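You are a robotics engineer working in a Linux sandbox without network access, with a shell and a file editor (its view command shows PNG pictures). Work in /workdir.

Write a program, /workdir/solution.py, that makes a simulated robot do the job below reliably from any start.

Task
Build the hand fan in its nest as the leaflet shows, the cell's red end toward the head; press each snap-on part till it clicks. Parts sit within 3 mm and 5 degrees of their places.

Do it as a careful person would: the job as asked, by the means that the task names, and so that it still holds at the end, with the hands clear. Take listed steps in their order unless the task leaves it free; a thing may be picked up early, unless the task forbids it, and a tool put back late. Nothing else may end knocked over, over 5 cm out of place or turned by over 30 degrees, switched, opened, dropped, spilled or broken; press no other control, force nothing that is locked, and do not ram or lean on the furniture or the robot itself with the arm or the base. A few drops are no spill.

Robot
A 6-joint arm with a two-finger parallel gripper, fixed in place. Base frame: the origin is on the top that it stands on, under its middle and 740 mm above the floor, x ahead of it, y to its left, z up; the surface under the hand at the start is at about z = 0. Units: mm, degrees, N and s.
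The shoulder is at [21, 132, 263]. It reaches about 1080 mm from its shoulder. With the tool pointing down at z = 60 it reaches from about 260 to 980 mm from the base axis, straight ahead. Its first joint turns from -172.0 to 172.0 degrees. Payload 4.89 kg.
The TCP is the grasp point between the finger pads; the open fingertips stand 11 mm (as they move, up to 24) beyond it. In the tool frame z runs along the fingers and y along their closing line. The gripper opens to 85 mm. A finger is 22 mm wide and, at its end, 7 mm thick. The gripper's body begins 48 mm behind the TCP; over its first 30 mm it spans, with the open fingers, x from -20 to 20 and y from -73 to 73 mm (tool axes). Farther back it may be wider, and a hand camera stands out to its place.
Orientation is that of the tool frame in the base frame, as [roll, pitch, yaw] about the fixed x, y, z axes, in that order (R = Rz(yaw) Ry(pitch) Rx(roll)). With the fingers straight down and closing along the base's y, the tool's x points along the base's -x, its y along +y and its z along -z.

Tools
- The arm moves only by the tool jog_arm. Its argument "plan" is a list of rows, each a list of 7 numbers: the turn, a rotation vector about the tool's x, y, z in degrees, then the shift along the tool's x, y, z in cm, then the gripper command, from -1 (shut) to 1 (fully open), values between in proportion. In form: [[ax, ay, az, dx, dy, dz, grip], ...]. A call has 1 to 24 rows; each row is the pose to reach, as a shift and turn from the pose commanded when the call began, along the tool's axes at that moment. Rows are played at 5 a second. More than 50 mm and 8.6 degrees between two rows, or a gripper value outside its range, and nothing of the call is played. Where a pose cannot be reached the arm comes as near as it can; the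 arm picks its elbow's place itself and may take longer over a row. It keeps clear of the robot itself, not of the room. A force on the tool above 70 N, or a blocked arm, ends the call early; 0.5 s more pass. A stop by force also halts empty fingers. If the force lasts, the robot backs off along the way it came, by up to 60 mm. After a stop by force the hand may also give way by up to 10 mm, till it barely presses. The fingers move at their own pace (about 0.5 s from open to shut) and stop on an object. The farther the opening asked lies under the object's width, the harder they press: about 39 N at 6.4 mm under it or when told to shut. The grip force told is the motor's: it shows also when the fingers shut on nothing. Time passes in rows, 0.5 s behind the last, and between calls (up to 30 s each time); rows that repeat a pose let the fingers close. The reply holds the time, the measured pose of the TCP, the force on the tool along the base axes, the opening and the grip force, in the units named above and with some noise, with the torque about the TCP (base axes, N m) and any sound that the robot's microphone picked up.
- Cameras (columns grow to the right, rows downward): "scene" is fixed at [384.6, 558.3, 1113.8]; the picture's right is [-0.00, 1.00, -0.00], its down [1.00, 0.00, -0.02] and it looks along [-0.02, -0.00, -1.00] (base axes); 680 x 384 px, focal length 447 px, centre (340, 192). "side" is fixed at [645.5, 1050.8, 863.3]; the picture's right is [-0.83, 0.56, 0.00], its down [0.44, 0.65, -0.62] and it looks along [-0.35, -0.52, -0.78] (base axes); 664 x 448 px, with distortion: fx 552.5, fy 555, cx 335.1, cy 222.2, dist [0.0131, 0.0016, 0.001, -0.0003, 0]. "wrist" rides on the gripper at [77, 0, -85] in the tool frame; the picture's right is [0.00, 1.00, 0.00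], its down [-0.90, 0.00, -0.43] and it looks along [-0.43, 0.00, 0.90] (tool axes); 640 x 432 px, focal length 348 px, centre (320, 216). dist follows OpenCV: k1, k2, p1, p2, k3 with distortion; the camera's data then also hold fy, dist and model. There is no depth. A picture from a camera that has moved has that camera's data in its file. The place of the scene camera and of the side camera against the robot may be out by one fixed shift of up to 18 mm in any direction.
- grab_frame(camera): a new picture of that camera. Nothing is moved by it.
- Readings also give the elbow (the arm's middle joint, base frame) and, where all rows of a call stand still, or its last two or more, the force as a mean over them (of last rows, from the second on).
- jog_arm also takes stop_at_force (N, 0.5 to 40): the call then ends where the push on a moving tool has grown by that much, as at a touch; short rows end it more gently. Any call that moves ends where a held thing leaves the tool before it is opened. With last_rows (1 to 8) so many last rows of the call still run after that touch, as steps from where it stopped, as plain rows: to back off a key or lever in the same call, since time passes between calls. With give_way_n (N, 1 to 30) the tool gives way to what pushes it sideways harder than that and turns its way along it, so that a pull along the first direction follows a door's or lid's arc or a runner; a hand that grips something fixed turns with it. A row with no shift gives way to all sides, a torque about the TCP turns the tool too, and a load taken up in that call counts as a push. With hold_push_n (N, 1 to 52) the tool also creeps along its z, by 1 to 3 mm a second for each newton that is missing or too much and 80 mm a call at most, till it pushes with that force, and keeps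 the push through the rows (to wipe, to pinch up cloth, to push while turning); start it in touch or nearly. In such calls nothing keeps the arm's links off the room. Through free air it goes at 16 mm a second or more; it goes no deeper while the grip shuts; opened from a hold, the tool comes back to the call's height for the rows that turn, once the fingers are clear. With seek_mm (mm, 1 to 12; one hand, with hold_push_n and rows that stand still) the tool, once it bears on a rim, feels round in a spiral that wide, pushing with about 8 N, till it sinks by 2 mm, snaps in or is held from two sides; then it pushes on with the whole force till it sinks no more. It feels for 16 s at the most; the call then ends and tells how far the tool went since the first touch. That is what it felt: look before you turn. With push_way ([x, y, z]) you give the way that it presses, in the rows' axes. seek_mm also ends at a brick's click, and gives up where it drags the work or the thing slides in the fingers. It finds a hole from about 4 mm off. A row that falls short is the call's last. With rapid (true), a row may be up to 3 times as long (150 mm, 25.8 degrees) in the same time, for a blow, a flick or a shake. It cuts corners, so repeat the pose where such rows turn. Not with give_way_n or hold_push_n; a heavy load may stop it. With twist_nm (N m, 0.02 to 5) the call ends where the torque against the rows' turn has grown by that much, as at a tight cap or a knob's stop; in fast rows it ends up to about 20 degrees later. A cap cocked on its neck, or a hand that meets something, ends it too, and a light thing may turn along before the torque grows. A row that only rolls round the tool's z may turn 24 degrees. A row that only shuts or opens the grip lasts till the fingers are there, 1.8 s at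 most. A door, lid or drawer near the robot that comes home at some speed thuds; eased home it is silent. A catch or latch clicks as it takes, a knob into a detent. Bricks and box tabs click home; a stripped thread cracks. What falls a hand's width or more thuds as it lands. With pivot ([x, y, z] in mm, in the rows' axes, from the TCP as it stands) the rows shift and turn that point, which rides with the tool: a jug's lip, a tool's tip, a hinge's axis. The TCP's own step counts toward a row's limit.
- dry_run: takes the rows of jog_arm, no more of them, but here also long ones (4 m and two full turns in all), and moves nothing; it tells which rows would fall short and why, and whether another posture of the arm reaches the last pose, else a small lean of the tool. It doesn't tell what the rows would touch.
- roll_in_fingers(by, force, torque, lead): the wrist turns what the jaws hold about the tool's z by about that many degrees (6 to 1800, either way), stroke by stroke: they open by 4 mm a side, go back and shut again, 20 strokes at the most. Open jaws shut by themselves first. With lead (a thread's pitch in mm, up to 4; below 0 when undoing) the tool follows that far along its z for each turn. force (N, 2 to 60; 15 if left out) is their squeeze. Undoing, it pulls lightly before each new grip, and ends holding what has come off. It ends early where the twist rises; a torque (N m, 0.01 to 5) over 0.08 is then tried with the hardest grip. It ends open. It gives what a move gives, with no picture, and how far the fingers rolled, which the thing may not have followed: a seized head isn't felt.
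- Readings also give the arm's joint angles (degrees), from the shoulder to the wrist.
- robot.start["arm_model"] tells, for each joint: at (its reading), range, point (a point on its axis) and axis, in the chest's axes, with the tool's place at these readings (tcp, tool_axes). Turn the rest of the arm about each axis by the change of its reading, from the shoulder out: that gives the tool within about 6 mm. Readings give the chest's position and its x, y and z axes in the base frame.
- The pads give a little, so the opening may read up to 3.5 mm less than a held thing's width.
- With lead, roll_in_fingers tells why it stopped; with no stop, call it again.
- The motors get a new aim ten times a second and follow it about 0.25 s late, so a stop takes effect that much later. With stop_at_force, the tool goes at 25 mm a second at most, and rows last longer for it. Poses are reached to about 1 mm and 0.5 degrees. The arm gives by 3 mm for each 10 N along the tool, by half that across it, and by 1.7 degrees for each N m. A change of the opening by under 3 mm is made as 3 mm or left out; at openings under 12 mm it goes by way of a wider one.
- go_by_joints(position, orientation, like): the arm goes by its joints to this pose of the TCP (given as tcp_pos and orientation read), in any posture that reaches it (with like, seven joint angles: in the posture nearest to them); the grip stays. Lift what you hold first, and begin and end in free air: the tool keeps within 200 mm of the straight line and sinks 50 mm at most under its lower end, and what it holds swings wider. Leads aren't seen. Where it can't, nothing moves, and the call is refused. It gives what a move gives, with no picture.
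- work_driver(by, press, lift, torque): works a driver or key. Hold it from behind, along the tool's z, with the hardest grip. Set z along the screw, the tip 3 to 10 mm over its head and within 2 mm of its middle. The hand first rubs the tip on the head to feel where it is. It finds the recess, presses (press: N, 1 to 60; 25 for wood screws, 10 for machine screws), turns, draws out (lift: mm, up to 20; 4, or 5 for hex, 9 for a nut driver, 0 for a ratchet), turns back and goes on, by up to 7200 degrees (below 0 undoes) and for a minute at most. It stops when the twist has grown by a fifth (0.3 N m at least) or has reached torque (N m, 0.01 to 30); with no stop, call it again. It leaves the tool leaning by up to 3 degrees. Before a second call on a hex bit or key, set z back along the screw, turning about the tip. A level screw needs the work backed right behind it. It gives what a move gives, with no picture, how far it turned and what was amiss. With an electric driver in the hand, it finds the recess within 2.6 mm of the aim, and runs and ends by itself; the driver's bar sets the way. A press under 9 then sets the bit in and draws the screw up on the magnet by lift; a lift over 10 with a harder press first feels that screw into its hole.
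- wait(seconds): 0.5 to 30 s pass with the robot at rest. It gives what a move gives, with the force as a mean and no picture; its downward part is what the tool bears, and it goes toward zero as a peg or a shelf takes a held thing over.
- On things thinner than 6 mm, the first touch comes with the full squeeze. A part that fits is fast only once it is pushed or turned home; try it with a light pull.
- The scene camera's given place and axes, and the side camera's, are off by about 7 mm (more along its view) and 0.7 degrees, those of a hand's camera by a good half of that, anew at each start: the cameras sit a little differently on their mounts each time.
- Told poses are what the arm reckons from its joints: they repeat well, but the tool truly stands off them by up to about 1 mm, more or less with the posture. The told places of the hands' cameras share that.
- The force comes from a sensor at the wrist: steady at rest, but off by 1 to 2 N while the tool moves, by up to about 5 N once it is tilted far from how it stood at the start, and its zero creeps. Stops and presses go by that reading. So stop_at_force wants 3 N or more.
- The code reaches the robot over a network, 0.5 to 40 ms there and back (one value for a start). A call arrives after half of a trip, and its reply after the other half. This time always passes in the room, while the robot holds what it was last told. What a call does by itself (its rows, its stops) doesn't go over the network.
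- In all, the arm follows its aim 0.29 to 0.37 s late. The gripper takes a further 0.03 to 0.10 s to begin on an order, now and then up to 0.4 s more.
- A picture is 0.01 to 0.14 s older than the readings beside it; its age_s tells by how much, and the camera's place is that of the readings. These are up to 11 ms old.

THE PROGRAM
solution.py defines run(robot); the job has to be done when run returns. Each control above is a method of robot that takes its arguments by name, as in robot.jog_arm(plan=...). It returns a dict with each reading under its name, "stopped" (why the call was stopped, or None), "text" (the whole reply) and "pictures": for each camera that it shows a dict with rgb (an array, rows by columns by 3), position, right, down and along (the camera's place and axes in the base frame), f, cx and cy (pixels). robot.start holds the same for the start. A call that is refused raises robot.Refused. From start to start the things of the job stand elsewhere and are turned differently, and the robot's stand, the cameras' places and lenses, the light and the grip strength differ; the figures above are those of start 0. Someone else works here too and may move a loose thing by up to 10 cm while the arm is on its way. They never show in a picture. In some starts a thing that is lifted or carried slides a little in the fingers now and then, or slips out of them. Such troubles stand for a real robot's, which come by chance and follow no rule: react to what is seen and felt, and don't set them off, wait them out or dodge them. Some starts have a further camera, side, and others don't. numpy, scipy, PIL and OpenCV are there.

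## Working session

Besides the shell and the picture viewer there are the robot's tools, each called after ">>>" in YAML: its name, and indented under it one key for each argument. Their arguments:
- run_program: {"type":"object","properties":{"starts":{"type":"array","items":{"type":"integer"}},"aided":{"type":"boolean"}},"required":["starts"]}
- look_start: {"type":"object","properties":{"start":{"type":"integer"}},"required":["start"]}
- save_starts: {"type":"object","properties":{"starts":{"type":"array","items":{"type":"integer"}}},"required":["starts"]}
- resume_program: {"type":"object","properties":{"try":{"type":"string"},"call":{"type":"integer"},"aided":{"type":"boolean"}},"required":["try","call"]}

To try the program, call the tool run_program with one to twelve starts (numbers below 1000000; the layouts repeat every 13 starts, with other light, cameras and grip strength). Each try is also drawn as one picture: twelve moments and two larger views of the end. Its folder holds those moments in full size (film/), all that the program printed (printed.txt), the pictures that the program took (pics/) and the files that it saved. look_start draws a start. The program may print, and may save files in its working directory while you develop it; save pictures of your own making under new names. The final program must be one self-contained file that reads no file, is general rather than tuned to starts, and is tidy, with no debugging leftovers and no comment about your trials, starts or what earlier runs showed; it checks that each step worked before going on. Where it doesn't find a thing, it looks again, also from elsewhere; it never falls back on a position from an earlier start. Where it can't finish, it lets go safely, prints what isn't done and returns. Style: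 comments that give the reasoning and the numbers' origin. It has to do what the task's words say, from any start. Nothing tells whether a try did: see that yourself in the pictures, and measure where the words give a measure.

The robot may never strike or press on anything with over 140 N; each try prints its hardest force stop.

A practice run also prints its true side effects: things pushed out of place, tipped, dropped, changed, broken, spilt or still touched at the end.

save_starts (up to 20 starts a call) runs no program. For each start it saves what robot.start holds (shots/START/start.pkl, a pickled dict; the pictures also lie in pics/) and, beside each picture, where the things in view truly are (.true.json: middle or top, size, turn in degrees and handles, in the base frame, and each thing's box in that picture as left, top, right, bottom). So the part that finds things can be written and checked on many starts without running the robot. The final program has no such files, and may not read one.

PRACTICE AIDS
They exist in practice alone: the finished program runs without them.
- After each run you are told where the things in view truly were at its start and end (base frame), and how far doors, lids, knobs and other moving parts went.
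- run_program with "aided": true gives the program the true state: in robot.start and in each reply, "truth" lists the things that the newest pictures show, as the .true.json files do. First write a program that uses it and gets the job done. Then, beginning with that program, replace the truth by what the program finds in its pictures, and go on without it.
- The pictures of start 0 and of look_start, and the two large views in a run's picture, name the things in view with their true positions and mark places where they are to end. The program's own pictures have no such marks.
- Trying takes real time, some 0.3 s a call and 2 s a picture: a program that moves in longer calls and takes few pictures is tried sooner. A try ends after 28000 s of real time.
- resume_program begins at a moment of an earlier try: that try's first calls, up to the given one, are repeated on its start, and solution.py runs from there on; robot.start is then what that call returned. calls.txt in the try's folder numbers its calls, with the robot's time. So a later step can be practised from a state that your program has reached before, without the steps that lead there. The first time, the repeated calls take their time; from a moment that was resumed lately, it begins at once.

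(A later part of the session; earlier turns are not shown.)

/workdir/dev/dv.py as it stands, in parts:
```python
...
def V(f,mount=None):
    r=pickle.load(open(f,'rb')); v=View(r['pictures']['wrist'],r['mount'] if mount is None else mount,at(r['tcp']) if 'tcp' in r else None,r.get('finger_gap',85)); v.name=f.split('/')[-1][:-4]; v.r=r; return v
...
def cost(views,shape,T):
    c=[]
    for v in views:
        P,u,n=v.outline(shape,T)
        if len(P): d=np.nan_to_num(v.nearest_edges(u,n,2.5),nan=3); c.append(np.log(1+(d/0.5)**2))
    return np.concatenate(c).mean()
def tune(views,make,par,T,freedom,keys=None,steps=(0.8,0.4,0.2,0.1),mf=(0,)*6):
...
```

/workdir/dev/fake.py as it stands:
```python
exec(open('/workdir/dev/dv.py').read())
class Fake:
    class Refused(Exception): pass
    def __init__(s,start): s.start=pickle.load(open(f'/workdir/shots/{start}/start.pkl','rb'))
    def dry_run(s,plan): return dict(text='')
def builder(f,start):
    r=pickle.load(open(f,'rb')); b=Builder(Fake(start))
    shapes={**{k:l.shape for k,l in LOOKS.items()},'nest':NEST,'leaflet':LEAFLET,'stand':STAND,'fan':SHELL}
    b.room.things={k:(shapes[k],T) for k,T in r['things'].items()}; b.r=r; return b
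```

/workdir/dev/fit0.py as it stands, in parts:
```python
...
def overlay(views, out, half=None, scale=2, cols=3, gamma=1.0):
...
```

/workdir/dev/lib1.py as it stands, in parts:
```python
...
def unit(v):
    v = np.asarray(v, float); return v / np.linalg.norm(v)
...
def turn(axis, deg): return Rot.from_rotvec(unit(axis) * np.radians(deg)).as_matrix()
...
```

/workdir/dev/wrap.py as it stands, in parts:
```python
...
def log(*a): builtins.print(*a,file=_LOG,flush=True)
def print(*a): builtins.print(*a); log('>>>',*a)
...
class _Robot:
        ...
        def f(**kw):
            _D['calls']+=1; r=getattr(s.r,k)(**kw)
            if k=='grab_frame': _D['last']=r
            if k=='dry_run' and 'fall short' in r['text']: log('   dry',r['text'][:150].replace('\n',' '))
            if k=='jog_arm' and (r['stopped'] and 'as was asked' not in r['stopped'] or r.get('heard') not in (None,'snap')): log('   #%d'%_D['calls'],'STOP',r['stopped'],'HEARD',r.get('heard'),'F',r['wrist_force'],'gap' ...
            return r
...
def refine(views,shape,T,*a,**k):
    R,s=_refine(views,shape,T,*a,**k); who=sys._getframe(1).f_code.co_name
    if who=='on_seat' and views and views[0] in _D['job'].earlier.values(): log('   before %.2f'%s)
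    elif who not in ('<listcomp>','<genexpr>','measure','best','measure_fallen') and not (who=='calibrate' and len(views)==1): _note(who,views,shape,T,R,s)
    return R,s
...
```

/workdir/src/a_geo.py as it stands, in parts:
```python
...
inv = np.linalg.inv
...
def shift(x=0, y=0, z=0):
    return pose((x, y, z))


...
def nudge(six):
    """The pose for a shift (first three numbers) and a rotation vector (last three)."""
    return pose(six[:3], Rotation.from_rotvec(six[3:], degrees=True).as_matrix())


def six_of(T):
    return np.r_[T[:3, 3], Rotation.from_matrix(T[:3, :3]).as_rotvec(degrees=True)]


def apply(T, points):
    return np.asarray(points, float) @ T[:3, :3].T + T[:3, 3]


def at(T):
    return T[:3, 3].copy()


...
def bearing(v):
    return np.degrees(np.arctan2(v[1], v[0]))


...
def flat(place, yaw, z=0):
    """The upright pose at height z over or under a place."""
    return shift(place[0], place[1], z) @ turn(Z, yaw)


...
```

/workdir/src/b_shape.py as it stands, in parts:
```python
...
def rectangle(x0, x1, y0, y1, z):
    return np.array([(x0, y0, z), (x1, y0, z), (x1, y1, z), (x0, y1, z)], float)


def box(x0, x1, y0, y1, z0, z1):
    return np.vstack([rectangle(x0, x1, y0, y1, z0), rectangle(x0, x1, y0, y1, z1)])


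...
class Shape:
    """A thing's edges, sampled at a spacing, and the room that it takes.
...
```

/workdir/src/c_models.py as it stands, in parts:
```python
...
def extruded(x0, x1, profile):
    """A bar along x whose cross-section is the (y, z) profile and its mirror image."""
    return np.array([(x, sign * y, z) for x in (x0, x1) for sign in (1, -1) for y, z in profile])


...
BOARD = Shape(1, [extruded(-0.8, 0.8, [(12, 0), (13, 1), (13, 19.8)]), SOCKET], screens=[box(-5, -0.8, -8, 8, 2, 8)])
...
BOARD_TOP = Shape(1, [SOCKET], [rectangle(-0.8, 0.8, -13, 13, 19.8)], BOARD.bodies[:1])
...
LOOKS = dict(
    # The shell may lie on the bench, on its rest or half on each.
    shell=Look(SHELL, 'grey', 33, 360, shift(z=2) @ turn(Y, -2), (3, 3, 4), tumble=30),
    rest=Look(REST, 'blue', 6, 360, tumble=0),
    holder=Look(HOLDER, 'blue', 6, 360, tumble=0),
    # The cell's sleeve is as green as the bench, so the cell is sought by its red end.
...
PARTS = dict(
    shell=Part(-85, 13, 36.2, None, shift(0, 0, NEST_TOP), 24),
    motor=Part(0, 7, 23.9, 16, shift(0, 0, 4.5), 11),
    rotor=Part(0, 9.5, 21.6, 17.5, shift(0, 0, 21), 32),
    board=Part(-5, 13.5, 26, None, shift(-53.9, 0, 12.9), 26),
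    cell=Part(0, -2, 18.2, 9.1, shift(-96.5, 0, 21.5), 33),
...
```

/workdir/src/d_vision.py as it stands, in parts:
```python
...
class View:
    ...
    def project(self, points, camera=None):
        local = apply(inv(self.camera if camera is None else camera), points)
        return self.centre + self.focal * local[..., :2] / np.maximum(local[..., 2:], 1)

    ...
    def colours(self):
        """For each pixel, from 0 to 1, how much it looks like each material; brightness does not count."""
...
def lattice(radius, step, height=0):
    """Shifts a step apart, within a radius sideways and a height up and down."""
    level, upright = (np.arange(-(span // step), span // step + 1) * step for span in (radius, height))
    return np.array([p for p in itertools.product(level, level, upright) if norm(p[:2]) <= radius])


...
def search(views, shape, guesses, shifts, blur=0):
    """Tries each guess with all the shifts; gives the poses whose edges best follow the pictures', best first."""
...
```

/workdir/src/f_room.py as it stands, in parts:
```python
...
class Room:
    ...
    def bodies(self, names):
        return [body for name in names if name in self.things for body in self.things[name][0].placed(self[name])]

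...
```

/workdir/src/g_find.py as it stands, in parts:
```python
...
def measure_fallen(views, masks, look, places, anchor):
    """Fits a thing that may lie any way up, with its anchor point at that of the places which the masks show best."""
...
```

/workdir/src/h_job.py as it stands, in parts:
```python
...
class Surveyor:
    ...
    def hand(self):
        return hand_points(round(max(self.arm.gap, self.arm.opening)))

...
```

>>> run_program:
  starts: [26,29,30,31,32,27]
  aided: true

```text
start 26: the program ran to its end; ended at 816 s after 629 calls; force stops 0; side effects: none; picture: runs/041_start26/film.png
truly, at the start (base frame, mm): rear shell middle [216.0, 358.0, 24.0], turned -29.0 degrees; circuit board middle [422.0, 613.0, 3.0], turned 177.0 degrees; fan motor middle [414.0, 485.0, 12.0], turned 98.0 degrees; small rotor middle [394.0, 196.0, 8.0], turned 158.0 degrees; battery cell middle [303.0, 720.0, 15.0], turned 99.0 degrees; handle cover middle [197.0, 677.0, 10.0], turned 91.0 degrees; speed knob middle [216.0, 937.0, 5.0], turned 101.0 degrees; tail loop middle [325.0, 50.0, 12.0], turned 68.0 degrees; front guard middle [75.0, 749.0, 7.0], turned 120.0 degrees; hub cap middle [202.0, 764.0, 5.0], turned 63.0 degrees
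truly, at the end (base frame, mm): rear shell middle [216.0, 500.0, 33.0], turned 90.0 degrees; circuit board middle [225.0, 500.0, 35.0], turned 90.0 degrees; fan motor middle [168.0, 500.0, 29.0], turned 99.0 degrees; small rotor middle [168.0, 500.0, 41.0], turned 119.0 degrees; battery cell middle [265.0, 500.0, 34.0], turned 90.0 degrees; handle cover middle [259.0, 500.0, 45.0], turned 90.0 degrees; speed knob middle [239.0, 500.0, 54.0], turned 101.0 degrees; tail loop middle [315.0, 500.0, 36.0], turned 90.0 degrees; front guard middle [168.0, 500.0, 57.0], turned 121.0 degrees; hub cap middle [168.0, 500.0, 60.0], turned 63.0 degrees; shell rest middle [248.0, 330.0, 8.0], turned 90.0 degrees; hand fan leaflet middle [-30.0, 456.0, 133.0], turned 82.0 degrees; cell holder middle [306.0, 697.0, 7.0], turned 99.0 degrees
board: the board lies the other way round
The fan is built.

start 29: the program ran to its end; ended at 1345 s after 926 calls; force stops 0; side effects: none; picture: runs/041_start29/film.png
truly, at the start (base frame, mm): rear shell middle [249.0, -405.0, 26.0], turned -40.0 degrees; circuit board middle [172.0, -837.0, 3.0], turned -90.0 degrees; fan motor middle [323.0, -218.0, 12.0], turned 59.0 degrees; small rotor middle [274.0, -110.0, 8.0], turned 131.0 degrees; battery cell middle [171.0, -677.0, 15.0], turned -104.0 degrees; handle cover middle [331.0, -647.0, 10.0], turned 74.0 degrees; speed knob middle [434.0, -714.0, 5.0], turned -39.0 degrees; tail loop middle [190.0, -144.0, 12.0], turned -155.0 degrees; front guard middle [372.0, -800.0, 6.0], turned 98.0 degrees; hub cap middle [272.0, -831.0, 5.0], turned -145.0 degrees; cell holder middle [177.0, -655.0, 7.0], turned -104.0 degrees
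truly, at the end (base frame, mm): rear shell middle [332.0, -500.0, 33.0], turned -90.0 degrees; circuit board middle [324.0, -500.0, 35.0], turned 90.0 degrees; fan motor middle [380.0, -500.0, 29.0], turned -114.0 degrees; small rotor middle [380.0, -499.0, 41.0], turned -32.0 degrees; battery cell middle [283.0, -500.0, 33.0], turned -90.0 degrees; handle cover middle [289.0, -500.0, 45.0], turned -90.0 degrees; speed knob middle [309.0, -500.0, 54.0], turned 174.0 degrees; tail loop middle [233.0, -500.0, 35.0], turned -91.0 degrees; front guard middle [380.0, -500.0, 57.0], turned -82.0 degrees; hub cap middle [380.0, -500.0, 60.0], turned 34.0 degrees; shell rest middle [301.0, -330.0, 8.0], turned -90.0 degrees; cell holder middle [176.0, -656.0, 7.0], turned -105.0 degrees; hand fan leaflet middle [560.0, -440.0, 133.0], turned -84.0 degrees
motor: stopped in row 7: the held thing left the tool; the commanded pose is now the measured one
board: the board has slid in the fingers
knob: stopped in row 7: the held thing left the tool; the commanded pose is now the measured one
The fan is built.

start 30: the program ran to its end; ended at 757 s after 576 calls; force stops 0; side effects: none; picture: runs/041_start30/film.png
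truly, at the start (base frame, mm): rear shell middle [178.0, 393.0, 24.0], turned 85.0 degrees; circuit board middle [230.0, 768.0, 3.0], turned 88.0 degrees; fan motor middle [420.0, 623.0, 12.0], turned -30.0 degrees; small rotor middle [167.0, 267.0, 8.0], turned 84.0 degrees; battery cell middle [344.0, 734.0, 15.0], turned 97.0 degrees; handle cover middle [131.0, 698.0, 10.0], turned 98.0 degrees; speed knob middle [396.0, 843.0, 5.0], turned -32.0 degrees; tail loop middle [398.0, 308.0, 12.0], turned -49.0 degrees; front guard middle [147.0, 858.0, 7.0], turned 176.0 degrees; hub cap middle [479.0, 600.0, 5.0], turned 44.0 degrees
truly, at the end (base frame, mm): rear shell middle [216.0, 550.0, 33.0], turned 90.0 degrees; circuit board middle [225.0, 550.0, 35.0], turned 90.0 degrees; fan motor middle [169.0, 550.0, 29.0], turned -31.0 degrees; small rotor middle [168.0, 550.0, 41.0], turned 76.0 degrees; battery cell middle [266.0, 550.0, 33.0], turned 90.0 degrees; handle cover middle [259.0, 550.0, 45.0], turned 90.0 degrees; speed knob middle [239.0, 550.0, 54.0], turned -33.0 degrees; tail loop middle [315.0, 550.0, 36.0], turned 89.0 degrees; front guard middle [169.0, 550.0, 57.0], turned 176.0 degrees; hub cap middle [169.0, 550.0, 60.0], turned 44.0 degrees; shell rest middle [245.0, 396.0, 8.0], turned 96.0 degrees; cell holder middle [347.0, 712.0, 7.0], turned 97.0 degrees; hand fan leaflet middle [-54.0, 547.0, 133.0], turned 89.0 degrees
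The fan is built.

start 31: the program ran to its end; ended at 389 s after 245 calls; force stops 0; side effects: none; picture: runs/041_start31/film.png
truly, at the start (base frame, mm): rear shell middle [110.0, 382.0, 24.0], turned 89.0 degrees; circuit board middle [141.0, 862.0, 3.0], turned 144.0 degrees; fan motor middle [359.0, 529.0, 12.0], turned -139.0 degrees; small rotor middle [385.0, 437.0, 8.0], turned 120.0 degrees; battery cell middle [285.0, 760.0, 15.0], turned 97.0 degrees; handle cover middle [235.0, 916.0, 10.0], turned 9.0 degrees; speed knob middle [201.0, 707.0, 5.0], turned -162.0 degrees; tail loop middle [236.0, 183.0, 12.0], turned -83.0 degrees; front guard middle [95.0, 708.0, 7.0], turned -23.0 degrees; hub cap middle [414.0, 703.0, 5.0], turned 179.0 degrees
truly, at the end (base frame, mm): rear shell middle [166.0, 550.0, 33.0], turned 90.0 degrees; circuit board middle [141.0, 862.0, 3.0], turned 145.0 degrees; fan motor middle [118.0, 550.0, 29.0], turned -140.0 degrees; small rotor middle [117.0, 551.0, 41.0], turned 61.0 degrees; battery cell middle [285.0, 760.0, 15.0], turned 97.0 degrees; handle cover middle [235.0, 916.0, 10.0], turned 9.0 degrees; speed knob middle [201.0, 707.0, 5.0], turned -162.0 degrees; tail loop middle [236.0, 183.0, 12.0], turned -83.0 degrees; front guard middle [95.0, 708.0, 7.0], turned -23.0 degrees; hub cap middle [414.0, 703.0, 5.0], turned 179.0 degrees; cell holder middle [288.0, 737.0, 7.0], turned 97.0 degrees
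motor: the motor is no longer where it was seen
board: there is no room to set the board down
board: there is no room to set the board down
board: there is no room to set the board down
board: there is no room to set the board down
board: there is no room to set the board down
board: there is no room to set the board down
board: there is no room to set the board down
board: there is no room to set the board down
board: there is no room to set the board down
board: there is no room to set the board down
board: there is no room to set the board down
board: there is no room to set the board down
board: there is no room to set the board down
board: there is no room to set the board down
board: there is no room to set the board down
board: there is no room to set the board down
board: there is no room to set the board down
board: there is no room to set the board down
board: there is no room to set the board down
board: there is no room to set the board down
board: there is no room to set the board down
board: there is no room to set the board down
board: there is no room to set the board down
board: there is no room to set the board down
board: there is no room to set the board down
board: there is no room to set the board down
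board: there is no room to set the board down
board: there is no room to set the board down
board: there is no room to set the board down
board: there is no room to set the board down
Stopped: the board could not be fitted. Not fitted: board, cell, cover, knob, tail, guard, cap.

start 32: the program ran to its end; ended at 877 s after 683 calls; force stops 0; side effects: none; picture: runs/041_start32/film.png
truly, at the start (base frame, mm): rear shell middle [378.0, 543.0, 22.0], turned -60.0 degrees; circuit board middle [418.0, 398.0, 3.0], turned 79.0 degrees; fan motor middle [113.0, 437.0, 12.0], turned -13.0 degrees; small rotor middle [437.0, 321.0, 8.0], turned 3.0 degrees; battery cell middle [389.0, 730.0, 15.0], turned 55.0 degrees; handle cover middle [154.0, 691.0, 10.0], turned 67.0 degrees; speed knob middle [235.0, 682.0, 5.0], turned -47.0 degrees; tail loop middle [315.0, 144.0, 12.0], turned -17.0 degrees; front guard middle [211.0, 826.0, 6.0], turned -21.0 degrees; hub cap middle [514.0, 880.0, 5.0], turned -56.0 degrees; hand fan leaflet middle [-33.0, 546.0, 133.0], turned 88.0 degrees
truly, at the end (base frame, mm): rear shell middle [217.0, 550.0, 33.0], turned 90.0 degrees; circuit board middle [226.0, 550.0, 35.0], turned 90.0 degrees; fan motor middle [169.0, 550.0, 29.0], turned 25.0 degrees; small rotor middle [169.0, 551.0, 41.0], turned 4.0 degrees; battery cell middle [266.0, 550.0, 33.0], turned 90.0 degrees; handle cover middle [260.0, 550.0, 45.0], turned 89.0 degrees; speed knob middle [240.0, 550.0, 54.0], turned -47.0 degrees; tail loop middle [316.0, 549.0, 35.0], turned 89.0 degrees; front guard middle [169.0, 550.0, 57.0], turned -21.0 degrees; hub cap middle [169.0, 550.0, 60.0], turned -56.0 degrees; shell rest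 middle [248.0, 380.0, 8.0], turned 90.0 degrees; hand fan leaflet middle [-33.0, 546.0, 133.0], turned 88.0 degrees; cell holder middle [376.0, 711.0, 7.0], turned 55.0 degrees
motor: the motor has slid in the fingers
The fan is built.

start 27: the program ran to its end; ended at 859 s after 664 calls; force stops 0; side effects: none; picture: runs/041_start27/film.png
truly, at the start (base frame, mm): rear shell middle [405.0, -42.0, 23.0], turned -69.0 degrees; circuit board middle [777.0, -448.0, 3.0], turned 113.0 degrees; fan motor middle [352.0, 98.0, 12.0], turned -170.0 degrees; small rotor middle [198.0, 54.0, 8.0], turned 135.0 degrees; battery cell middle [653.0, -418.0, 15.0], turned -57.0 degrees; handle cover middle [681.0, -296.0, 10.0], turned -121.0 degrees; speed knob middle [839.0, -423.0, 5.0], turned -144.0 degrees; tail loop middle [380.0, -298.0, 12.0], turned -138.0 degrees; front guard middle [425.0, -411.0, 6.0], turned 59.0 degrees; hub cap middle [747.0, -210.0, 5.0], turned -102.0 degrees
truly, at the end (base frame, mm): rear shell middle [588.0, -189.0, 33.0], turned -45.0 degrees; circuit board middle [582.0, -195.0, 35.0], turned -45.0 degrees; fan motor middle [622.0, -156.0, 29.0], turned 55.0 degrees; small rotor middle [622.0, -155.0, 41.0], turned 12.0 degrees; battery cell middle [554.0, -224.0, 33.0], turned -45.0 degrees; handle cover middle [558.0, -220.0, 45.0], turned -45.0 degrees; speed knob middle [572.0, -206.0, 54.0], turned 81.0 degrees; tail loop middle [518.0, -259.0, 35.0], turned -45.0 degrees; front guard middle [622.0, -156.0, 57.0], turned -77.0 degrees; hub cap middle [622.0, -156.0, 60.0], turned 123.0 degrees; shell rest middle [404.0, -108.0, 8.0], turned -15.0 degrees; cell holder middle [641.0, -399.0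, 7.0], turned -57.0 degrees; hand fan leaflet middle [787.0, 7.0, 133.0], turned -46.0 degrees
The fan is built.
```

```bash
cd /workdir && sed -n '/== board/,/== cell/p' runs/041_start29/log.txt | cut -c1-200; sed -n '/== board/,$p' runs/041_start31/log.txt | cut -c1-200 | head -16
```

```text
== board call 244 t 375.3
   fit sight BOARD ['051'] [ 180.17 -836.43    6.32] yaw 180.0 tilt [-132.18   -0.  ] moved [ 0.22 -0.46  1.4  -0.25  0.    0.02] sup 0.86 tint 0.97
   fit sight BOARD ['051'] [ 157.77 -836.44    6.35] yaw 0.1 tilt [132.18  -0.  ] moved [-0.21  0.03 -2.98  0.19  0.   -0.01] sup 0.69 tint 0.87
   fit sight BOARD ['052'] [ 180.34 -836.75    6.38] yaw -179.4 tilt [132.18  -0.  ] moved [ 0.04 -0.32 -0.18  0.6  -0.   -0.05] sup 0.93 tint 0.89
   fit sight BOARD ['052'] [ 159.95 -836.39    6.55] yaw -2.2 tilt [132.18  -0.  ] moved [ 0.1  -0.55 -0.99 -2.73  0.    0.21] sup 0.59 tint 0.80
  take board True lean 40 w 26 gap 25.9 call 256
   truth in hand [ 2.47 -0.06 29.34] yaw 89 tilt 1
   fit in_hand BOARD ['053'] [ 182.37 -629.83   22.31] yaw -14.9 tilt [-0.77  0.37] moved [-0.08 -0.27  0.   -0.74  0.53 -0.5 ] sup 0.76 
   fit sight HOLDER ['053'] [ 177.21 -655.23   -0.21] yaw -104.2 tilt [0. 0.] moved [-0.12  1.01 -0.22  0.    0.    0.14] sup 0.82 tint 0.80
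  press 0.9(-0.2,-0.1) 0.9(-0.2,-0.2)F6,-0,1  gap 25.9
   fit sight HOLDER ['054'] [ 176.   -655.14   -0.12] yaw -104.3 tilt [0. 0.] moved [ 0.21 -1.19  0.09  0.    0.   -0.13] sup 0.78 tint 0.81
   fit sight BOARD_TOP ['054'] [ 182.55 -629.55    6.09] yaw -14.4 tilt [ 0.   -1.46] moved [ 0.03  0.41  0.01 -0.    0.54 -0.11] sup 0.95 
   fit sight HOLDER ['055'] [ 176.24 -655.32   -0.05] yaw -104.3 tilt [0. 0.] moved [ 0.12  0.28  0.08  0.    0.   -0.02] sup 0.79 tint 0.81
   fit sight BOARD_TOP ['055'] [ 182.87 -629.72    6.17] yaw -14.6 tilt [ 0.01 -1.77] moved [ 0.09  0.45  0.01  0.    0.23 -0.29] sup 0.89 
  take board True lean 1 w 26 gap 25.9 call 281
   truth in hand [-3.58 -0.26 31.3 ] yaw 90 tilt 2
   fit in_hand BOARD ['056'] [ 323.94 -500.04   46.13] yaw -0.5 tilt [0.14 3.26] moved [-1.62 -0.33 -0.27 -0.13  3.29 -0.56] sup 0.55 
>>> board: the board has slid in the fingers
   dry would fall short: row 14, 15, 16, 17, 18, 19, 20, 21 (row 14: the arm would meet the robot's body; short by 14.0 mm and 3.0 degrees; no clear posture 
   dry would fall short: row 14, 15, 16, 17, 18, 19, 20, 21 (row 14: the arm would meet the robot's body; short by 14.0 mm and 3.0 degrees; no clear posture 
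   dry would fall short: row 15, 16, 17, 18, 19, 20, 21, 22, 23 (row 15: the arm would meet the robot's body; short by 14.0 mm and 3.0 degrees; no clear post
   dry would fall short: row 16, 17, 18, 19, 20, 21 (row 16: the arm would meet the robot's body; short by 4.0 mm and 1.0 degrees; no clear posture reaches t
   dry would fall short: row 16, 17, 18, 19, 20, 21 (row 16: the arm would meet the robot's body; short by 4.0 mm and 1.0 degrees; no clear posture reaches t
   dry would fall short: row 17, 18, 19, 20, 21, 22, 23 (row 17: the arm would meet the robot's body; short by 4.0 mm and 1.0 degrees; no clear posture reach
  put aside [ 102.66 -513.51   62.6 ]
  FALLEN board ['060', '061', '062', '063'] at [ 116.9 -501.3    3.9] tilt 85 sup 0.84 true [117.0, -502.0, 3.0] 95 24s
   fit sight BOARD ['065'] [ 110.05 -506.7     5.24] yaw -135.9 tilt [ -1.97 -85.43] moved [-0.01 -0.47  1.63  0.23 -0.27 -0.06] sup 0.86 
   fit sight BOARD ['066'] [ 110.63 -506.87    4.98] yaw -135.9 tilt [ -2.16 -85.21] moved [-0.28  0.51  0.3  -0.25  0.22  0.01] sup 0.82 
  take board True lean 40 w 26 gap 25.9 call 332
   truth in hand [ 1.98 -0.13 28.79] yaw 270 tilt 178
   fit in_hand BOARD ['067'] [ 182.27 -629.63   22.03] yaw -14.3 tilt [0.34 0.11] moved [ 0.1  -0.21 -0.1   0.03  0.14  0.11] sup 0.68 
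   fit sight HOLDER ['067'] [ 176.7  -655.31   -0.4 ] yaw -104.2 tilt [0. 0.] moved [ 0.18  0.8  -0.27  0.    0.    0.08] sup 0.82 tint 0.80
  press 2.9(-0.4,-0.3) 2.7(-0.1,-0.4)F6,-2,0 2.7(-0.0,-0.5)F9,-1,3 2.5(0.1,-0.5)F13,-0,2  gap 25.9
  press 3.1(-0.5,-0.3) 2.8(-0.4,-0.3)F3,-0,1 2.7(-0.2,-0.6)F9,-1,4 2.6(-0.0,-0.8)F12,-1,2 2.5(0.1,-1.1)F14,-0,1  gap 25.9
  press 3.5(-0.0,0.7) 2.8(0.3,-0.1)F4,-2,2 2.8(0.3,-0.0)F5,-1,-0 2.6(0.4,-0.0)F10,-1,2 2.6(0.5,-0.1)F13,-1,2 2.4(0.7,-0.4)F18,-2,4  gap 25.9
  press 2.8(0.9,0.1) 2.6(1.1,-0.0)F6,-0,1 2.6(1.0,-0.1)F11,2,2 2.5(1.1,-0.2)F14,0,1  gap 25.9
  press 3.1(-0.6,0.5) 2.7(-0.4,0.5)F4,-0,2 2.6(-0.3,0.3)F8,-1,3 2.6(-0.1,-0.0)F10,-0,1 2.5(-0.0,-0.1)F15,-1,2  gap 25.9
  press 3.2(0.3,-0.7) 2.8(0.3,-0.7)F3,0,0 2.8(0.4,-0.5)F6,1,-1  gap 25.9
   fit sight HOLDER ['068'] [ 175.97 -655.7    -0.35] yaw -104.6 tilt [0. 0.] moved [ 0.56 -0.61  0.04  0.    0.   -0.39] sup 0.84 tint 0.80
   fit sight BOARD_TOP ['068'] [ 182.81 -629.31    5.85] yaw -14.9 tilt [ 0.   -0.32] moved [-0.04  1.27  0.    0.   -0.32 -0.27] sup 0.59 
   fit sight HOLDER ['069'] [ 176.19 -655.69   -0.15] yaw -104.6 tilt [0. 0.] moved [-0.07  0.21  0.2   0.    0.    0.05] sup 0.80 tint 0.81
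   fit sight BOARD_TOP ['069'] [ 183.1  -629.44    6.07] yaw -15.2 tilt [ 0.   -0.82] moved [ 0.09  1.15  0.02  0.   -0.83 -0.62] sup 0.65 
  take board True lean 0 w 26 gap 25.9 call 408
   truth in hand [-2.49  0.57 27.5 ] yaw 270 tilt 179
   fit in_hand BOARD ['070'] [ 326.7  -499.47   45.93] yaw -0.6 tilt [ 0.07 -0.97] moved [ 0.49  0.09  0.03 -0.01 -0.96 -0.44] sup 0.62 
   fit refit FAN ['070'] [ 379.44 -500.13   12.25] yaw 0.1 tilt [-0.    0.04] moved [-0.16 -0.13  0.05 -0.    0.04  0.01] sup 0.95 
  press 11.8(0.0,-0.5) 10.9(0.3,-0.5)F4,-0,2 8.1(0.1,0.4) 7.0(0.0,0.4) 5.1(0.2,-0.3) .. 0.1(0.3,0.0)F10,-0,4 0.1(0.2,0.1)F12,0,2 0.1(0.2,0.1)F17,-0,3  gap 25.9
   fit refit FAN ['071', '072', '073', '074'] [ 379.62 -499.87   11.95] yaw -0.2 tilt [0.06 0.02] moved [ 0.18  0.26 -0.25  0.06  0.02 -0.27] sup 0.85 
   fit on_seat BOARD_TOP ['071', '072', '073', '074'] [ 322.88 -500.04   24.91] yaw -0.3 tilt [-0.82  6.22] moved [-0.81 -0.36 -0.49 -0.82  2.72 -0.06] sup 0.58 
   before 0.40
  on seat board
   fit refit FAN ['075', '076', '077', '078'] [ 379.63 -499.95   11.85] yaw -0.2 tilt [ 0.04 -0.02] moved [ 0.01 -0.08 -0.35  0.04 -0.02 -0.02] sup 0.75 
== cell call 457 t 657.2
== board call 225 t 337.4
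  take board False False gap 84.8 call 228
   fit sight BOARD ['050'] [134.6  854.91   6.36] yaw 54.5 tilt [132.18  -0.  ] moved [ 0.14 -0.21  0.6   0.28  0.   -0.02] sup 0.78 tint 0.98
   fit sight BOARD ['050'] [146.56 871.67   6.41] yaw -125.5 tilt [132.18  -0.  ] moved [-0.04  0.01 -1.18  0.04  0.   -0.  ] sup 0.59 tint 0.93
   fit sight BOARD ['051'] [134.36 854.97   6.55] yaw 54.4 tilt [132.18  -0.  ] moved [ 0.18 -0.23 -0.11 -0.12  0.    0.01] sup 0.95 tint 0.97
   fit sight BOARD ['051'] [146.48 871.74   6.65] yaw -126.5 tilt [132.18   0.  ] moved [ 0.   -0.08 -1.28 -0.86  0.    0.07] sup 0.68 tint 0.91
  take board True lean 0 w 26 gap 25.9 call 236
>>> board: there is no room to set the board down
>>> board: there is no room to set the board down
>>> board: there is no room to set the board down
>>> board: there is no room to set the board down
>>> board: there is no room to set the board down
>>> board: there is no room to set the board down
>>> board: there is no room to set the board down
>>> board: there is no room to set the board down
>>> board: there is no room to set the board down
```

```bash
cd /workdir && cat > dev/t55.py <<'E'
exec(open('/workdir/dev/fake.py').read())
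import re
for R in sorted(glob.glob('/workdir/runs/0[34][0-9]_start*')):
    if R.split('/')[-1]<'038': continue
    fs={int(f.split('/')[-1].split('_')[0]):f for f in glob.glob(f'{R}/*_*.pkl')}
    for l in open(f'{R}/log.txt'):
        m=re.match(r"\s+fit (on_seat) BOARD_TOP \[(.*?)\] \[(.*?)\] yaw (\S+) tilt \[(.*?)\] .* sup (\S+)",l)
        if not m: continue
        vs=[V(fs[int(x.strip("' "))]) for x in m[2].split(',')]
        T=flat(np.array(m[3].split(),float),float(m[4]),float(m[3].split()[2]))@nudge(np.r_[0,0,0,np.array(m[5].split(),float),0])
        out=[]
        for v in vs:
            def br(P):
                u=v.project(apply(T,P)).round().astype(int); return np.median(v.rgb[u[:,1],u[:,0]])
            top=br([(x,y,17.6) for x in (-2,-2.7,-3.4) for y in range(-3,4)]); front=br([(-4,y,z) for z in (13,14.4,16) for y in range(-3,4)])
            out.append('%+.1f: %.2f %.2f'%(unit(at(v.camera)-at(T))@T[:3,0],top/np.percentile(v.rgb,95),front/np.percentile(v.rgb,95)))
        print(R[-11:],m[6],' | '.join(sorted(out)))
E
python3 dev/t55.py
```

```text
038_start20 0.69 +0.0: 0.94 0.70 | +0.0: 0.94 0.73 | +0.3: 1.04 1.07 | -0.3: 0.89 0.53
038_start21 0.62 +0.2: 1.00 1.01 | -0.0: 0.94 0.89 | -0.2: 0.89 0.64 | -0.3: 0.89 0.57
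039_start25 0.67 +0.3: 1.08 1.08 | -0.0: 0.86 0.28 | -0.0: 0.92 0.41 | -0.4: 0.83 0.55
039_start25 0.75 +0.0: 1.00 0.81 | +0.0: 1.01 0.74 | +0.3: 1.11 1.11 | -0.3: 0.89 0.53
040_start28 0.65 +0.3: 1.00 1.00 | -0.0: 0.94 0.69 | -0.0: 0.96 0.35 | -0.3: 0.83 0.44
041_start26 0.64 +0.3: 1.06 1.06 | -0.0: 0.89 0.63 | -0.0: 0.92 0.41 | -0.3: 0.80 0.54
041_start27 0.63 +0.3: 1.01 1.01 | -0.0: 0.90 0.64 | -0.0: 0.93 0.76 | -0.3: 1.00 0.46
041_start29 0.58 +0.3: 0.29 0.35 | -0.0: 0.20 0.11 | -0.1: 0.24 0.25 | -0.4: 0.20 0.45
041_start30 0.74 +0.3: 1.08 1.08 | -0.0: 0.95 0.67 | -0.0: 1.02 0.75 | -0.3: 0.87 0.61
041_start32 0.57 +0.3: 1.14 1.17 | -0.0: 0.90 0.63 | -0.0: 0.92 0.69 | -0.3: 0.91 0.48
```

```bash
cd /workdir && grep -h -A1 -E "fit on_seat" runs/041*/log.txt | grep -v "^--" | sed -E 's/ +/ /g; s/\[.[0-9]+.,[^]]*\]//; s/moved.*sup/sup/' | paste - - | sort | cut -c1-140; python3 dev/mc.py 2>&1 | head -3; cat dev/mc.py; ls runs/041_start32/*on_seat_board*.jpg
```

```text
 fit on_seat BOARD_TOP  [ 322.88 -500.04 24.91] yaw -0.3 tilt [-0.82 6.22] sup 0.58 	 before 0.40
 fit on_seat BOARD_TOP  [ 582.99 -194.39 25.34] yaw 44.4 tilt [-0.67 3.48] sup 0.63 	 before 0.35
 fit on_seat BOARD_TOP  [224.18 500.02 24.72] yaw -179.8 tilt [-0.12 3.08] sup 0.64 	 before 0.43
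 fit on_seat BOARD_TOP  [224.69 549.8 25.21] yaw 179.7 tilt [-0.37 4.62] sup 0.74 	 before 0.45
 fit on_seat BOARD_TOP  [224.76 549.44 25.49] yaw 179.6 tilt [-0.05 3.58] sup 0.57 	 before 0.32
 fit on_seat CELL  [ 282.29 -499.43 38.71] yaw -0.3 tilt [ 0. -0.35] sup 0.78 	 before 0.31
 fit on_seat CELL  [ 553.53 -223.53 39.76] yaw 45.1 tilt [-0. -0.19] sup 0.77 	 before 0.27
 fit on_seat CELL  [265.45 549.83 40.41] yaw 179.6 tilt [-0. 0.02] sup 0.84 	 before 0.27
 fit on_seat CELL  [265.63 500.75 40.07] yaw -180.0 tilt [ 0. -0.41] sup 0.75 	 before 0.32
 fit on_seat CELL  [266.16 549.63 39.35] yaw 179.7 tilt [-0. 0.35] sup 0.81 	 before 0.34
 fit on_seat KNOB  [ 309.52 -498.44 51.26] yaw -0.2 tilt [2.39 0.44] sup 0.28 	 before 0.25
 fit on_seat SHELL  [ 379.57 -499.87 12.05] yaw 0.0 tilt [0.25 0.01] sup 0.85 	 before 0.12
 fit on_seat SHELL  [ 622.72 -155.16 12.07] yaw 44.9 tilt [0.02 0. ] sup 0.84 	 before 0.13
 fit on_seat SHELL  [117.82 550.38 12.23] yaw -179.9 tilt [0.09 0.07] sup 0.84 	 before 0.16
 fit on_seat SHELL  [168.28 550.12 11.92] yaw -179.9 tilt [ 0.07 -0.12] sup 0.82 	 before 0.15
 fit on_seat SHELL  [168.4 500.11 11.84] yaw -179.9 tilt [-0. -0.11] sup 0.82 	 before 0.16
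 fit on_seat SHELL  [169.07 549.56 12.08] yaw 179.8 tilt [0.46 0.02] sup 0.83 	 before 0.12
Traceback (most recent call last):
  File "/workdir/dev/mc.py", line 3, in <module>
    cols=int(sys.argv[1]); sc=float(sys.argv[2]); x0,y0,x1,y1=map(int,sys.argv[3:7]); ims=[]
import sys,cv2,numpy as np,pickle
# usage: mc.py cols scale x0 y0 x1 y1 files... (crop in 640x432 px) -> dev/m1.png
cols=int(sys.argv[1]); sc=float(sys.argv[2]); x0,y0,x1,y1=map(int,sys.argv[3:7]); ims=[]
for f in sys.argv[7:]:
    im=cv2.resize(pickle.load(open(f,'rb'))['pictures']['wrist']['rgb'][:,:,::-1],None,fx=2,fy=2,interpolation=cv2.INTER_CUBIC) if f.endswith('pkl') else cv2.imread(f)
    if im.shape[1]==640: im=cv2.resize(im,None,fx=2,fy=2,interpolation=cv2.INTER_CUBIC)
    im=cv2.resize(im[2*y0:2*y1,2*x0:2*x1],None,fx=sc/2,fy=sc/2,interpolation=cv2.INTER_CUBIC if sc>2 else cv2.INTER_AREA); cv2.putText(im,f.split('/')[-1][:-4],(5,15),0,.5,(0,255,255)); ims.append(im)
while len(ims)%cols: ims.append(np.zeros_like(ims[0]))
cv2.imwrite('/workdir/dev/m1.png',np.vstack([np.hstack(ims[i:i+cols]) for i in range(0,len(ims),cols)]))
runs/041_start32/056_on_seat_board.jpg
runs/041_start32/057_on_seat_board.jpg
runs/041_start32/058_on_seat_board.jpg
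runs/041_start32/059_on_seat_board.jpg
```

```bash
cd /workdir && cat > dev/t56.py <<'E'
exec(open('/workdir/dev/fake.py').read())
import re
R='/workdir/runs/039_start28/'
vs=[V(glob.glob(R+'%03d_*.pkl'%i)[0]) for i in (112,113,114,115,117,118)]
T,s=measure_fallen(vs[:4],[v.colours['green'] for v in vs[:4]],LOOKS['board'],np.array([118,727,3.])+lattice(6,3,3),BOARD.middle)
def make(sx,sy,s0,s1,ax,a0,a1,a2,a3,bx,b0,b1,b2,b3):
    return Shape(1,[extruded(-0.8,0.8,[(12,0),(13,1),(13,19.8)]),box(sx,-0.8,-sy,sy,s0,s1),box(ax,-0.8,a0,a1,a2,a3),box(bx,-0.8,b0,b1,b2,b3)])
best=None
for sg in (1,-1):
    par=dict(sx=-4.2,sy=4.25,s0=11.2,s1=17.6,ax=-5,a0=1.5*sg,a1=8*sg,a2=2,a3=8.5,bx=-2.5,b0=-1.5*sg,b1=-7*sg,b2=3.5,b3=8)
    c=cost(vs[:4],make(**par),T)
    if best is None or c<best[0]: best=c,par
par,T=tune(vs[:4],make,best[1],T,(2,2,2,2,2,2))
overlay(vs[:4],make(**par),T,half=35,scale=6)
E
python3 dev/t56.py
```

```text
{'sx': -3.9, 'sy': 4.15, 's0': 12.1, 's1': 18.5, 'ax': -4.9, 'a0': 0.7, 'a1': 7.2, 'a2': 2.6, 'a3': 8.9, 'bx': -3.2, 'b0': -1.7, 'b1': -7.2, 'b2': 3.5, 'b3': 8.1} pose [121.38 717.59   1.74 -83.7   58.48  84.75] support 0.83 cost 0.862
```

View /workdir/dev/m1.png

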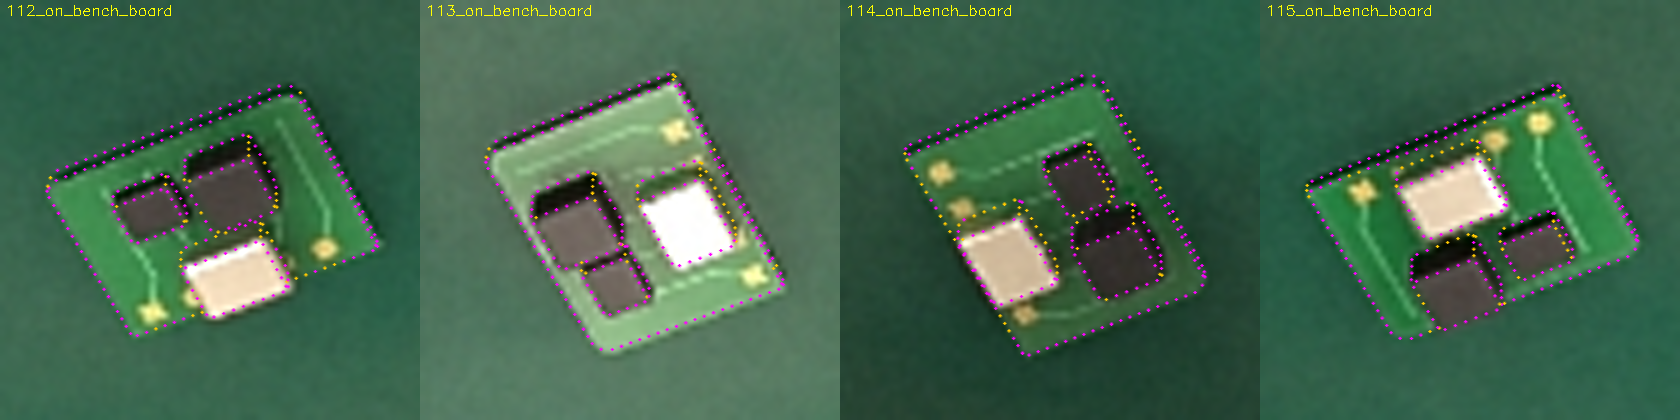

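```bash
cd /workdir && cat > dev/t57.py <<'E'
exec(open('/workdir/dev/fake.py').read())
import re
S2=box(-3.9,-0.8,-4.15,4.15,12.1,18.5); CH=[box(-4.9,-0.8,0.7,7.2,2.6,8.9),box(-3.2,-0.8,-7.2,-1.7,3.5,8.1)]
PL=BOARD.bodies[0]; top=[rectangle(-0.8,0.8,-13,13,19.8)]
M=dict(BOARD=[BOARD,Shape(1,[PL,S2],screens=CH),Shape(1,[PL,S2,*CH])],BOARD_TOP=[BOARD_TOP,Shape(1,[S2],top,[PL]),Shape(1,[S2,*CH],top,[PL])])
res=collections.defaultdict(list)
for R in sorted(glob.glob('/workdir/runs/04[01]_start*')+glob.glob('/workdir/runs/038_start*')):
    fs={int(f.split('/')[-1].split('_')[0]):f for f in glob.glob(f'{R}/*_*.pkl')}
    for l in open(f'{R}/log.txt'):
        m=re.match(r"\s+fit (on_seat|in_hand|sight) (BOARD_TOP|BOARD) \[(.*?)\] \[(.*?)\] yaw (\S+) tilt \[(.*?)\] .* sup (\S+)",l)
        if not m or (m[1],m[2])==('sight','BOARD'): continue
        ids=[int(x.strip("' ")) for x in m[3].split(',')]; vs=[V(fs[i]) for i in ids]
        T=flat(np.array(m[4].split(),float),float(m[5]),float(m[4].split()[2]))@nudge(np.r_[0,0,0,np.array(m[6].split(),float),0])
        out=[]
        for sh in M[m[2]]:
            if m[1]=='in_hand':
                G=vs[0].hand@vs[0].r['held']; Q,s=refine(vs,sh,G,(1.5,.5,.15,.3,2,1),(5,3,2,1.5),vs[0].hand@shift(z=20)); e=six_of(inv(G)@Q); out.append('%.2f x%+.1f p%+.1f'%(s,e[0],e[4]))
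            elif m[1]=='sight':
                Q,s=refine(vs,sh,T,(0.2,2,0.1,0,5,2),(4,3,2,1.5)); out.append('%.2f p%+.1f'%(s,six_of(inv(flat(at(Q),bearing(Q[:3,0])))@Q)[4]))
            else:
                seat=vs[0].r['things']['fan']@PARTS['board'].seat
                Q=search(vs,sh,[seat@shift(z=1.25)@turn(Y,p) for p in np.linspace(-3.5,3.5,7)],lattice(2,1,1.25))[0]
                Q,s=refine(vs,sh,Q,(2,)*6,(3,2,1.5)); e=six_of(inv(seat)@Q)
                old=[k for k in sorted(fs) if k<ids[0] and ('_install_' in fs[k] or '_resumed' in fs[k])][-4:]
                b=refine([V(fs[k]) for k in old],sh,Q,(2,)*6,(3,2,1.5))[1]
                out.append('%.2f/%.2f x%+.1f z%+.1f p%+.1f'%(s,b,e[0],e[2],e[4]))
        res[m[1]].append(R[-11:]+' %03d '%ids[0]+' | '.join(out))
for k in res: print(k); print('\n'.join(res[k][:14] if k!='in_hand' else res[k]))
E
python3 dev/t57.py
```

```text
in_hand
038_start20 104 0.80 x-0.1 p+0.2 | 0.81 x-0.1 p+0.2 | 0.81 x-0.1 p+0.2
038_start20 107 0.57 x-0.5 p+1.5 | 0.51 x-0.5 p+2.8 | 0.49 x-0.8 p+2.4
038_start21 088 0.74 x+0.1 p+0.3 | 0.77 x+0.1 p+0.3 | 0.77 x+0.1 p+0.3
038_start21 114 0.74 x+0.1 p+0.0 | 0.77 x+0.2 p-0.0 | 0.77 x+0.2 p-0.0
038_start21 117 0.72 x-0.1 p+0.9 | 0.60 x-0.0 p+0.4 | 0.56 x-0.0 p+0.4
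040_start28 015 0.91 x+0.0 p+0.6 | 0.77 x+0.1 p+0.5 | 0.75 x-0.0 p+0.9
040_start28 018 0.76 x+0.4 p-0.6 | 0.65 x+0.3 p-0.7 | 0.61 x+0.3 p-0.6
040_start28 052 0.93 x+0.0 p-0.3 | 0.92 x+0.0 p-0.3 | 0.89 x+0.0 p-0.3
041_start26 043 0.82 x+0.1 p-0.1 | 0.81 x+0.1 p-0.1 | 0.81 x+0.1 p-0.1
041_start26 046 0.75 x+0.3 p-0.6 | 0.67 x+0.3 p-0.9 | 0.67 x+0.3 p-0.9
041_start27 047 0.77 x-0.1 p+0.4 | 0.76 x-0.1 p+0.3 | 0.76 x-0.1 p+0.3
041_start27 050 0.75 x+0.3 p-1.0 | 0.68 x+0.3 p-1.7 | 0.65 x+0.3 p-1.7
041_start29 053 0.76 x-0.1 p+0.5 | 0.79 x-0.1 p+0.5 | 0.79 x-0.1 p+0.5
041_start29 056 0.55 x-1.6 p+3.3 | 0.46 x-1.3 p+5.2 | 0.47 x-1.7 p+4.6
041_start29 067 0.68 x+0.1 p+0.1 | 0.68 x+0.1 p+0.1 | 0.68 x+0.1 p+0.1
041_start29 070 0.62 x+0.5 p-1.0 | 0.56 x+0.4 p-0.6 | 0.46 x+0.3 p-0.6
041_start30 045 0.84 x+0.2 p-0.2 | 0.85 x+0.2 p-0.2 | 0.85 x+0.2 p-0.2
041_start30 048 0.76 x+0.3 p-1.2 | 0.79 x+0.2 p-1.6 | 0.76 x+0.2 p-1.5
041_start32 052 0.82 x-0.0 p+0.3 | 0.81 x-0.0 p+0.3 | 0.80 x-0.0 p+0.3
041_start32 055 0.81 x+0.5 p-1.2 | 0.70 x+0.4 p-1.6 | 0.66 x+0.4 p-1.5
sight
038_start20 105 0.94 p-3.2 | 0.80 p-2.8 | 0.70 p-3.5
038_start20 106 0.94 p-3.7 | 0.76 p-3.1 | 0.65 p-3.1
038_start21 089 0.94 p-3.4 | 0.85 p-3.6 | 0.73 p-3.7
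038_start21 090 0.81 p-4.4 | 0.87 p-4.3 | 0.72 p-4.5
038_start21 115 0.94 p-2.4 | 0.88 p-2.7 | 0.71 p-2.8
038_start21 116 0.87 p-3.3 | 0.82 p-3.2 | 0.68 p-3.0
040_start28 016 0.94 p-0.8 | 0.89 p-0.6 | 0.71 p-0.3
040_start28 017 0.97 p-1.4 | 0.83 p-0.9 | 0.75 p-0.3
040_start28 053 0.96 p-2.3 | 0.92 p-2.2 | 0.78 p-2.3
040_start28 054 0.90 p-2.5 | 0.90 p-2.3 | 0.77 p-2.2
041_start26 044 0.95 p-3.8 | 0.92 p-3.5 | 0.68 p-3.6
041_start26 045 0.88 p-4.2 | 0.87 p-3.7 | 0.71 p-4.1
041_start27 048 0.93 p-0.9 | 0.82 p-0.6 | 0.65 p-0.9
041_start27 049 0.95 p-1.4 | 0.80 p-1.2 | 0.70 p-1.2
on_seat
038_start20 108 0.68/0.47 x-1.7 z+0.1 p+3.0 | 0.68/0.39 x-1.8 z+0.1 p+3.1 | 0.63/0.38 x+0.2 z+0.0 p-2.5
038_start21 118 0.60/0.30 x-1.2 z-0.1 p+1.6 | 0.60/0.33 x-1.9 z-0.3 p+3.5 | 0.57/0.32 x-0.5 z-0.4 p-1.0
040_start28 019 0.67/0.39 x-1.9 z+0.5 p+5.0 | 0.68/0.39 x-1.8 z+0.4 p+4.6 | 0.62/0.37 x-1.2 z+0.3 p+2.8
041_start26 047 0.63/0.43 x-1.5 z-0.4 p+2.7 | 0.67/0.43 x-1.7 z-0.6 p+3.0 | 0.66/0.34 x-0.2 z-0.6 p-1.4
041_start27 051 0.63/0.36 x-1.6 z+0.2 p+3.3 | 0.64/0.33 x-1.6 z-0.2 p+2.7 | 0.63/0.32 x+0.1 z-0.2 p-2.5
041_start29 071 0.64/0.37 x-2.0 z-0.3 p+4.4 | 0.63/0.40 x-1.3 z-0.2 p+2.1 | 0.52/0.33 x-0.8 z-0.3 p+0.8
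041_start30 049 0.72/0.47 x-2.1 z+0.1 p+4.4 | 0.72/0.46 x-2.4 z-0.2 p+4.8 | 0.69/0.41 x-0.1 z-0.1 p-1.6
041_start32 056 0.58/0.32 x-1.7 z+0.4 p+3.6 | 0.60/0.34 x-1.8 z+0.1 p+3.5 | 0.63/0.34 x-0.3 z+0.0 p-0.9
```

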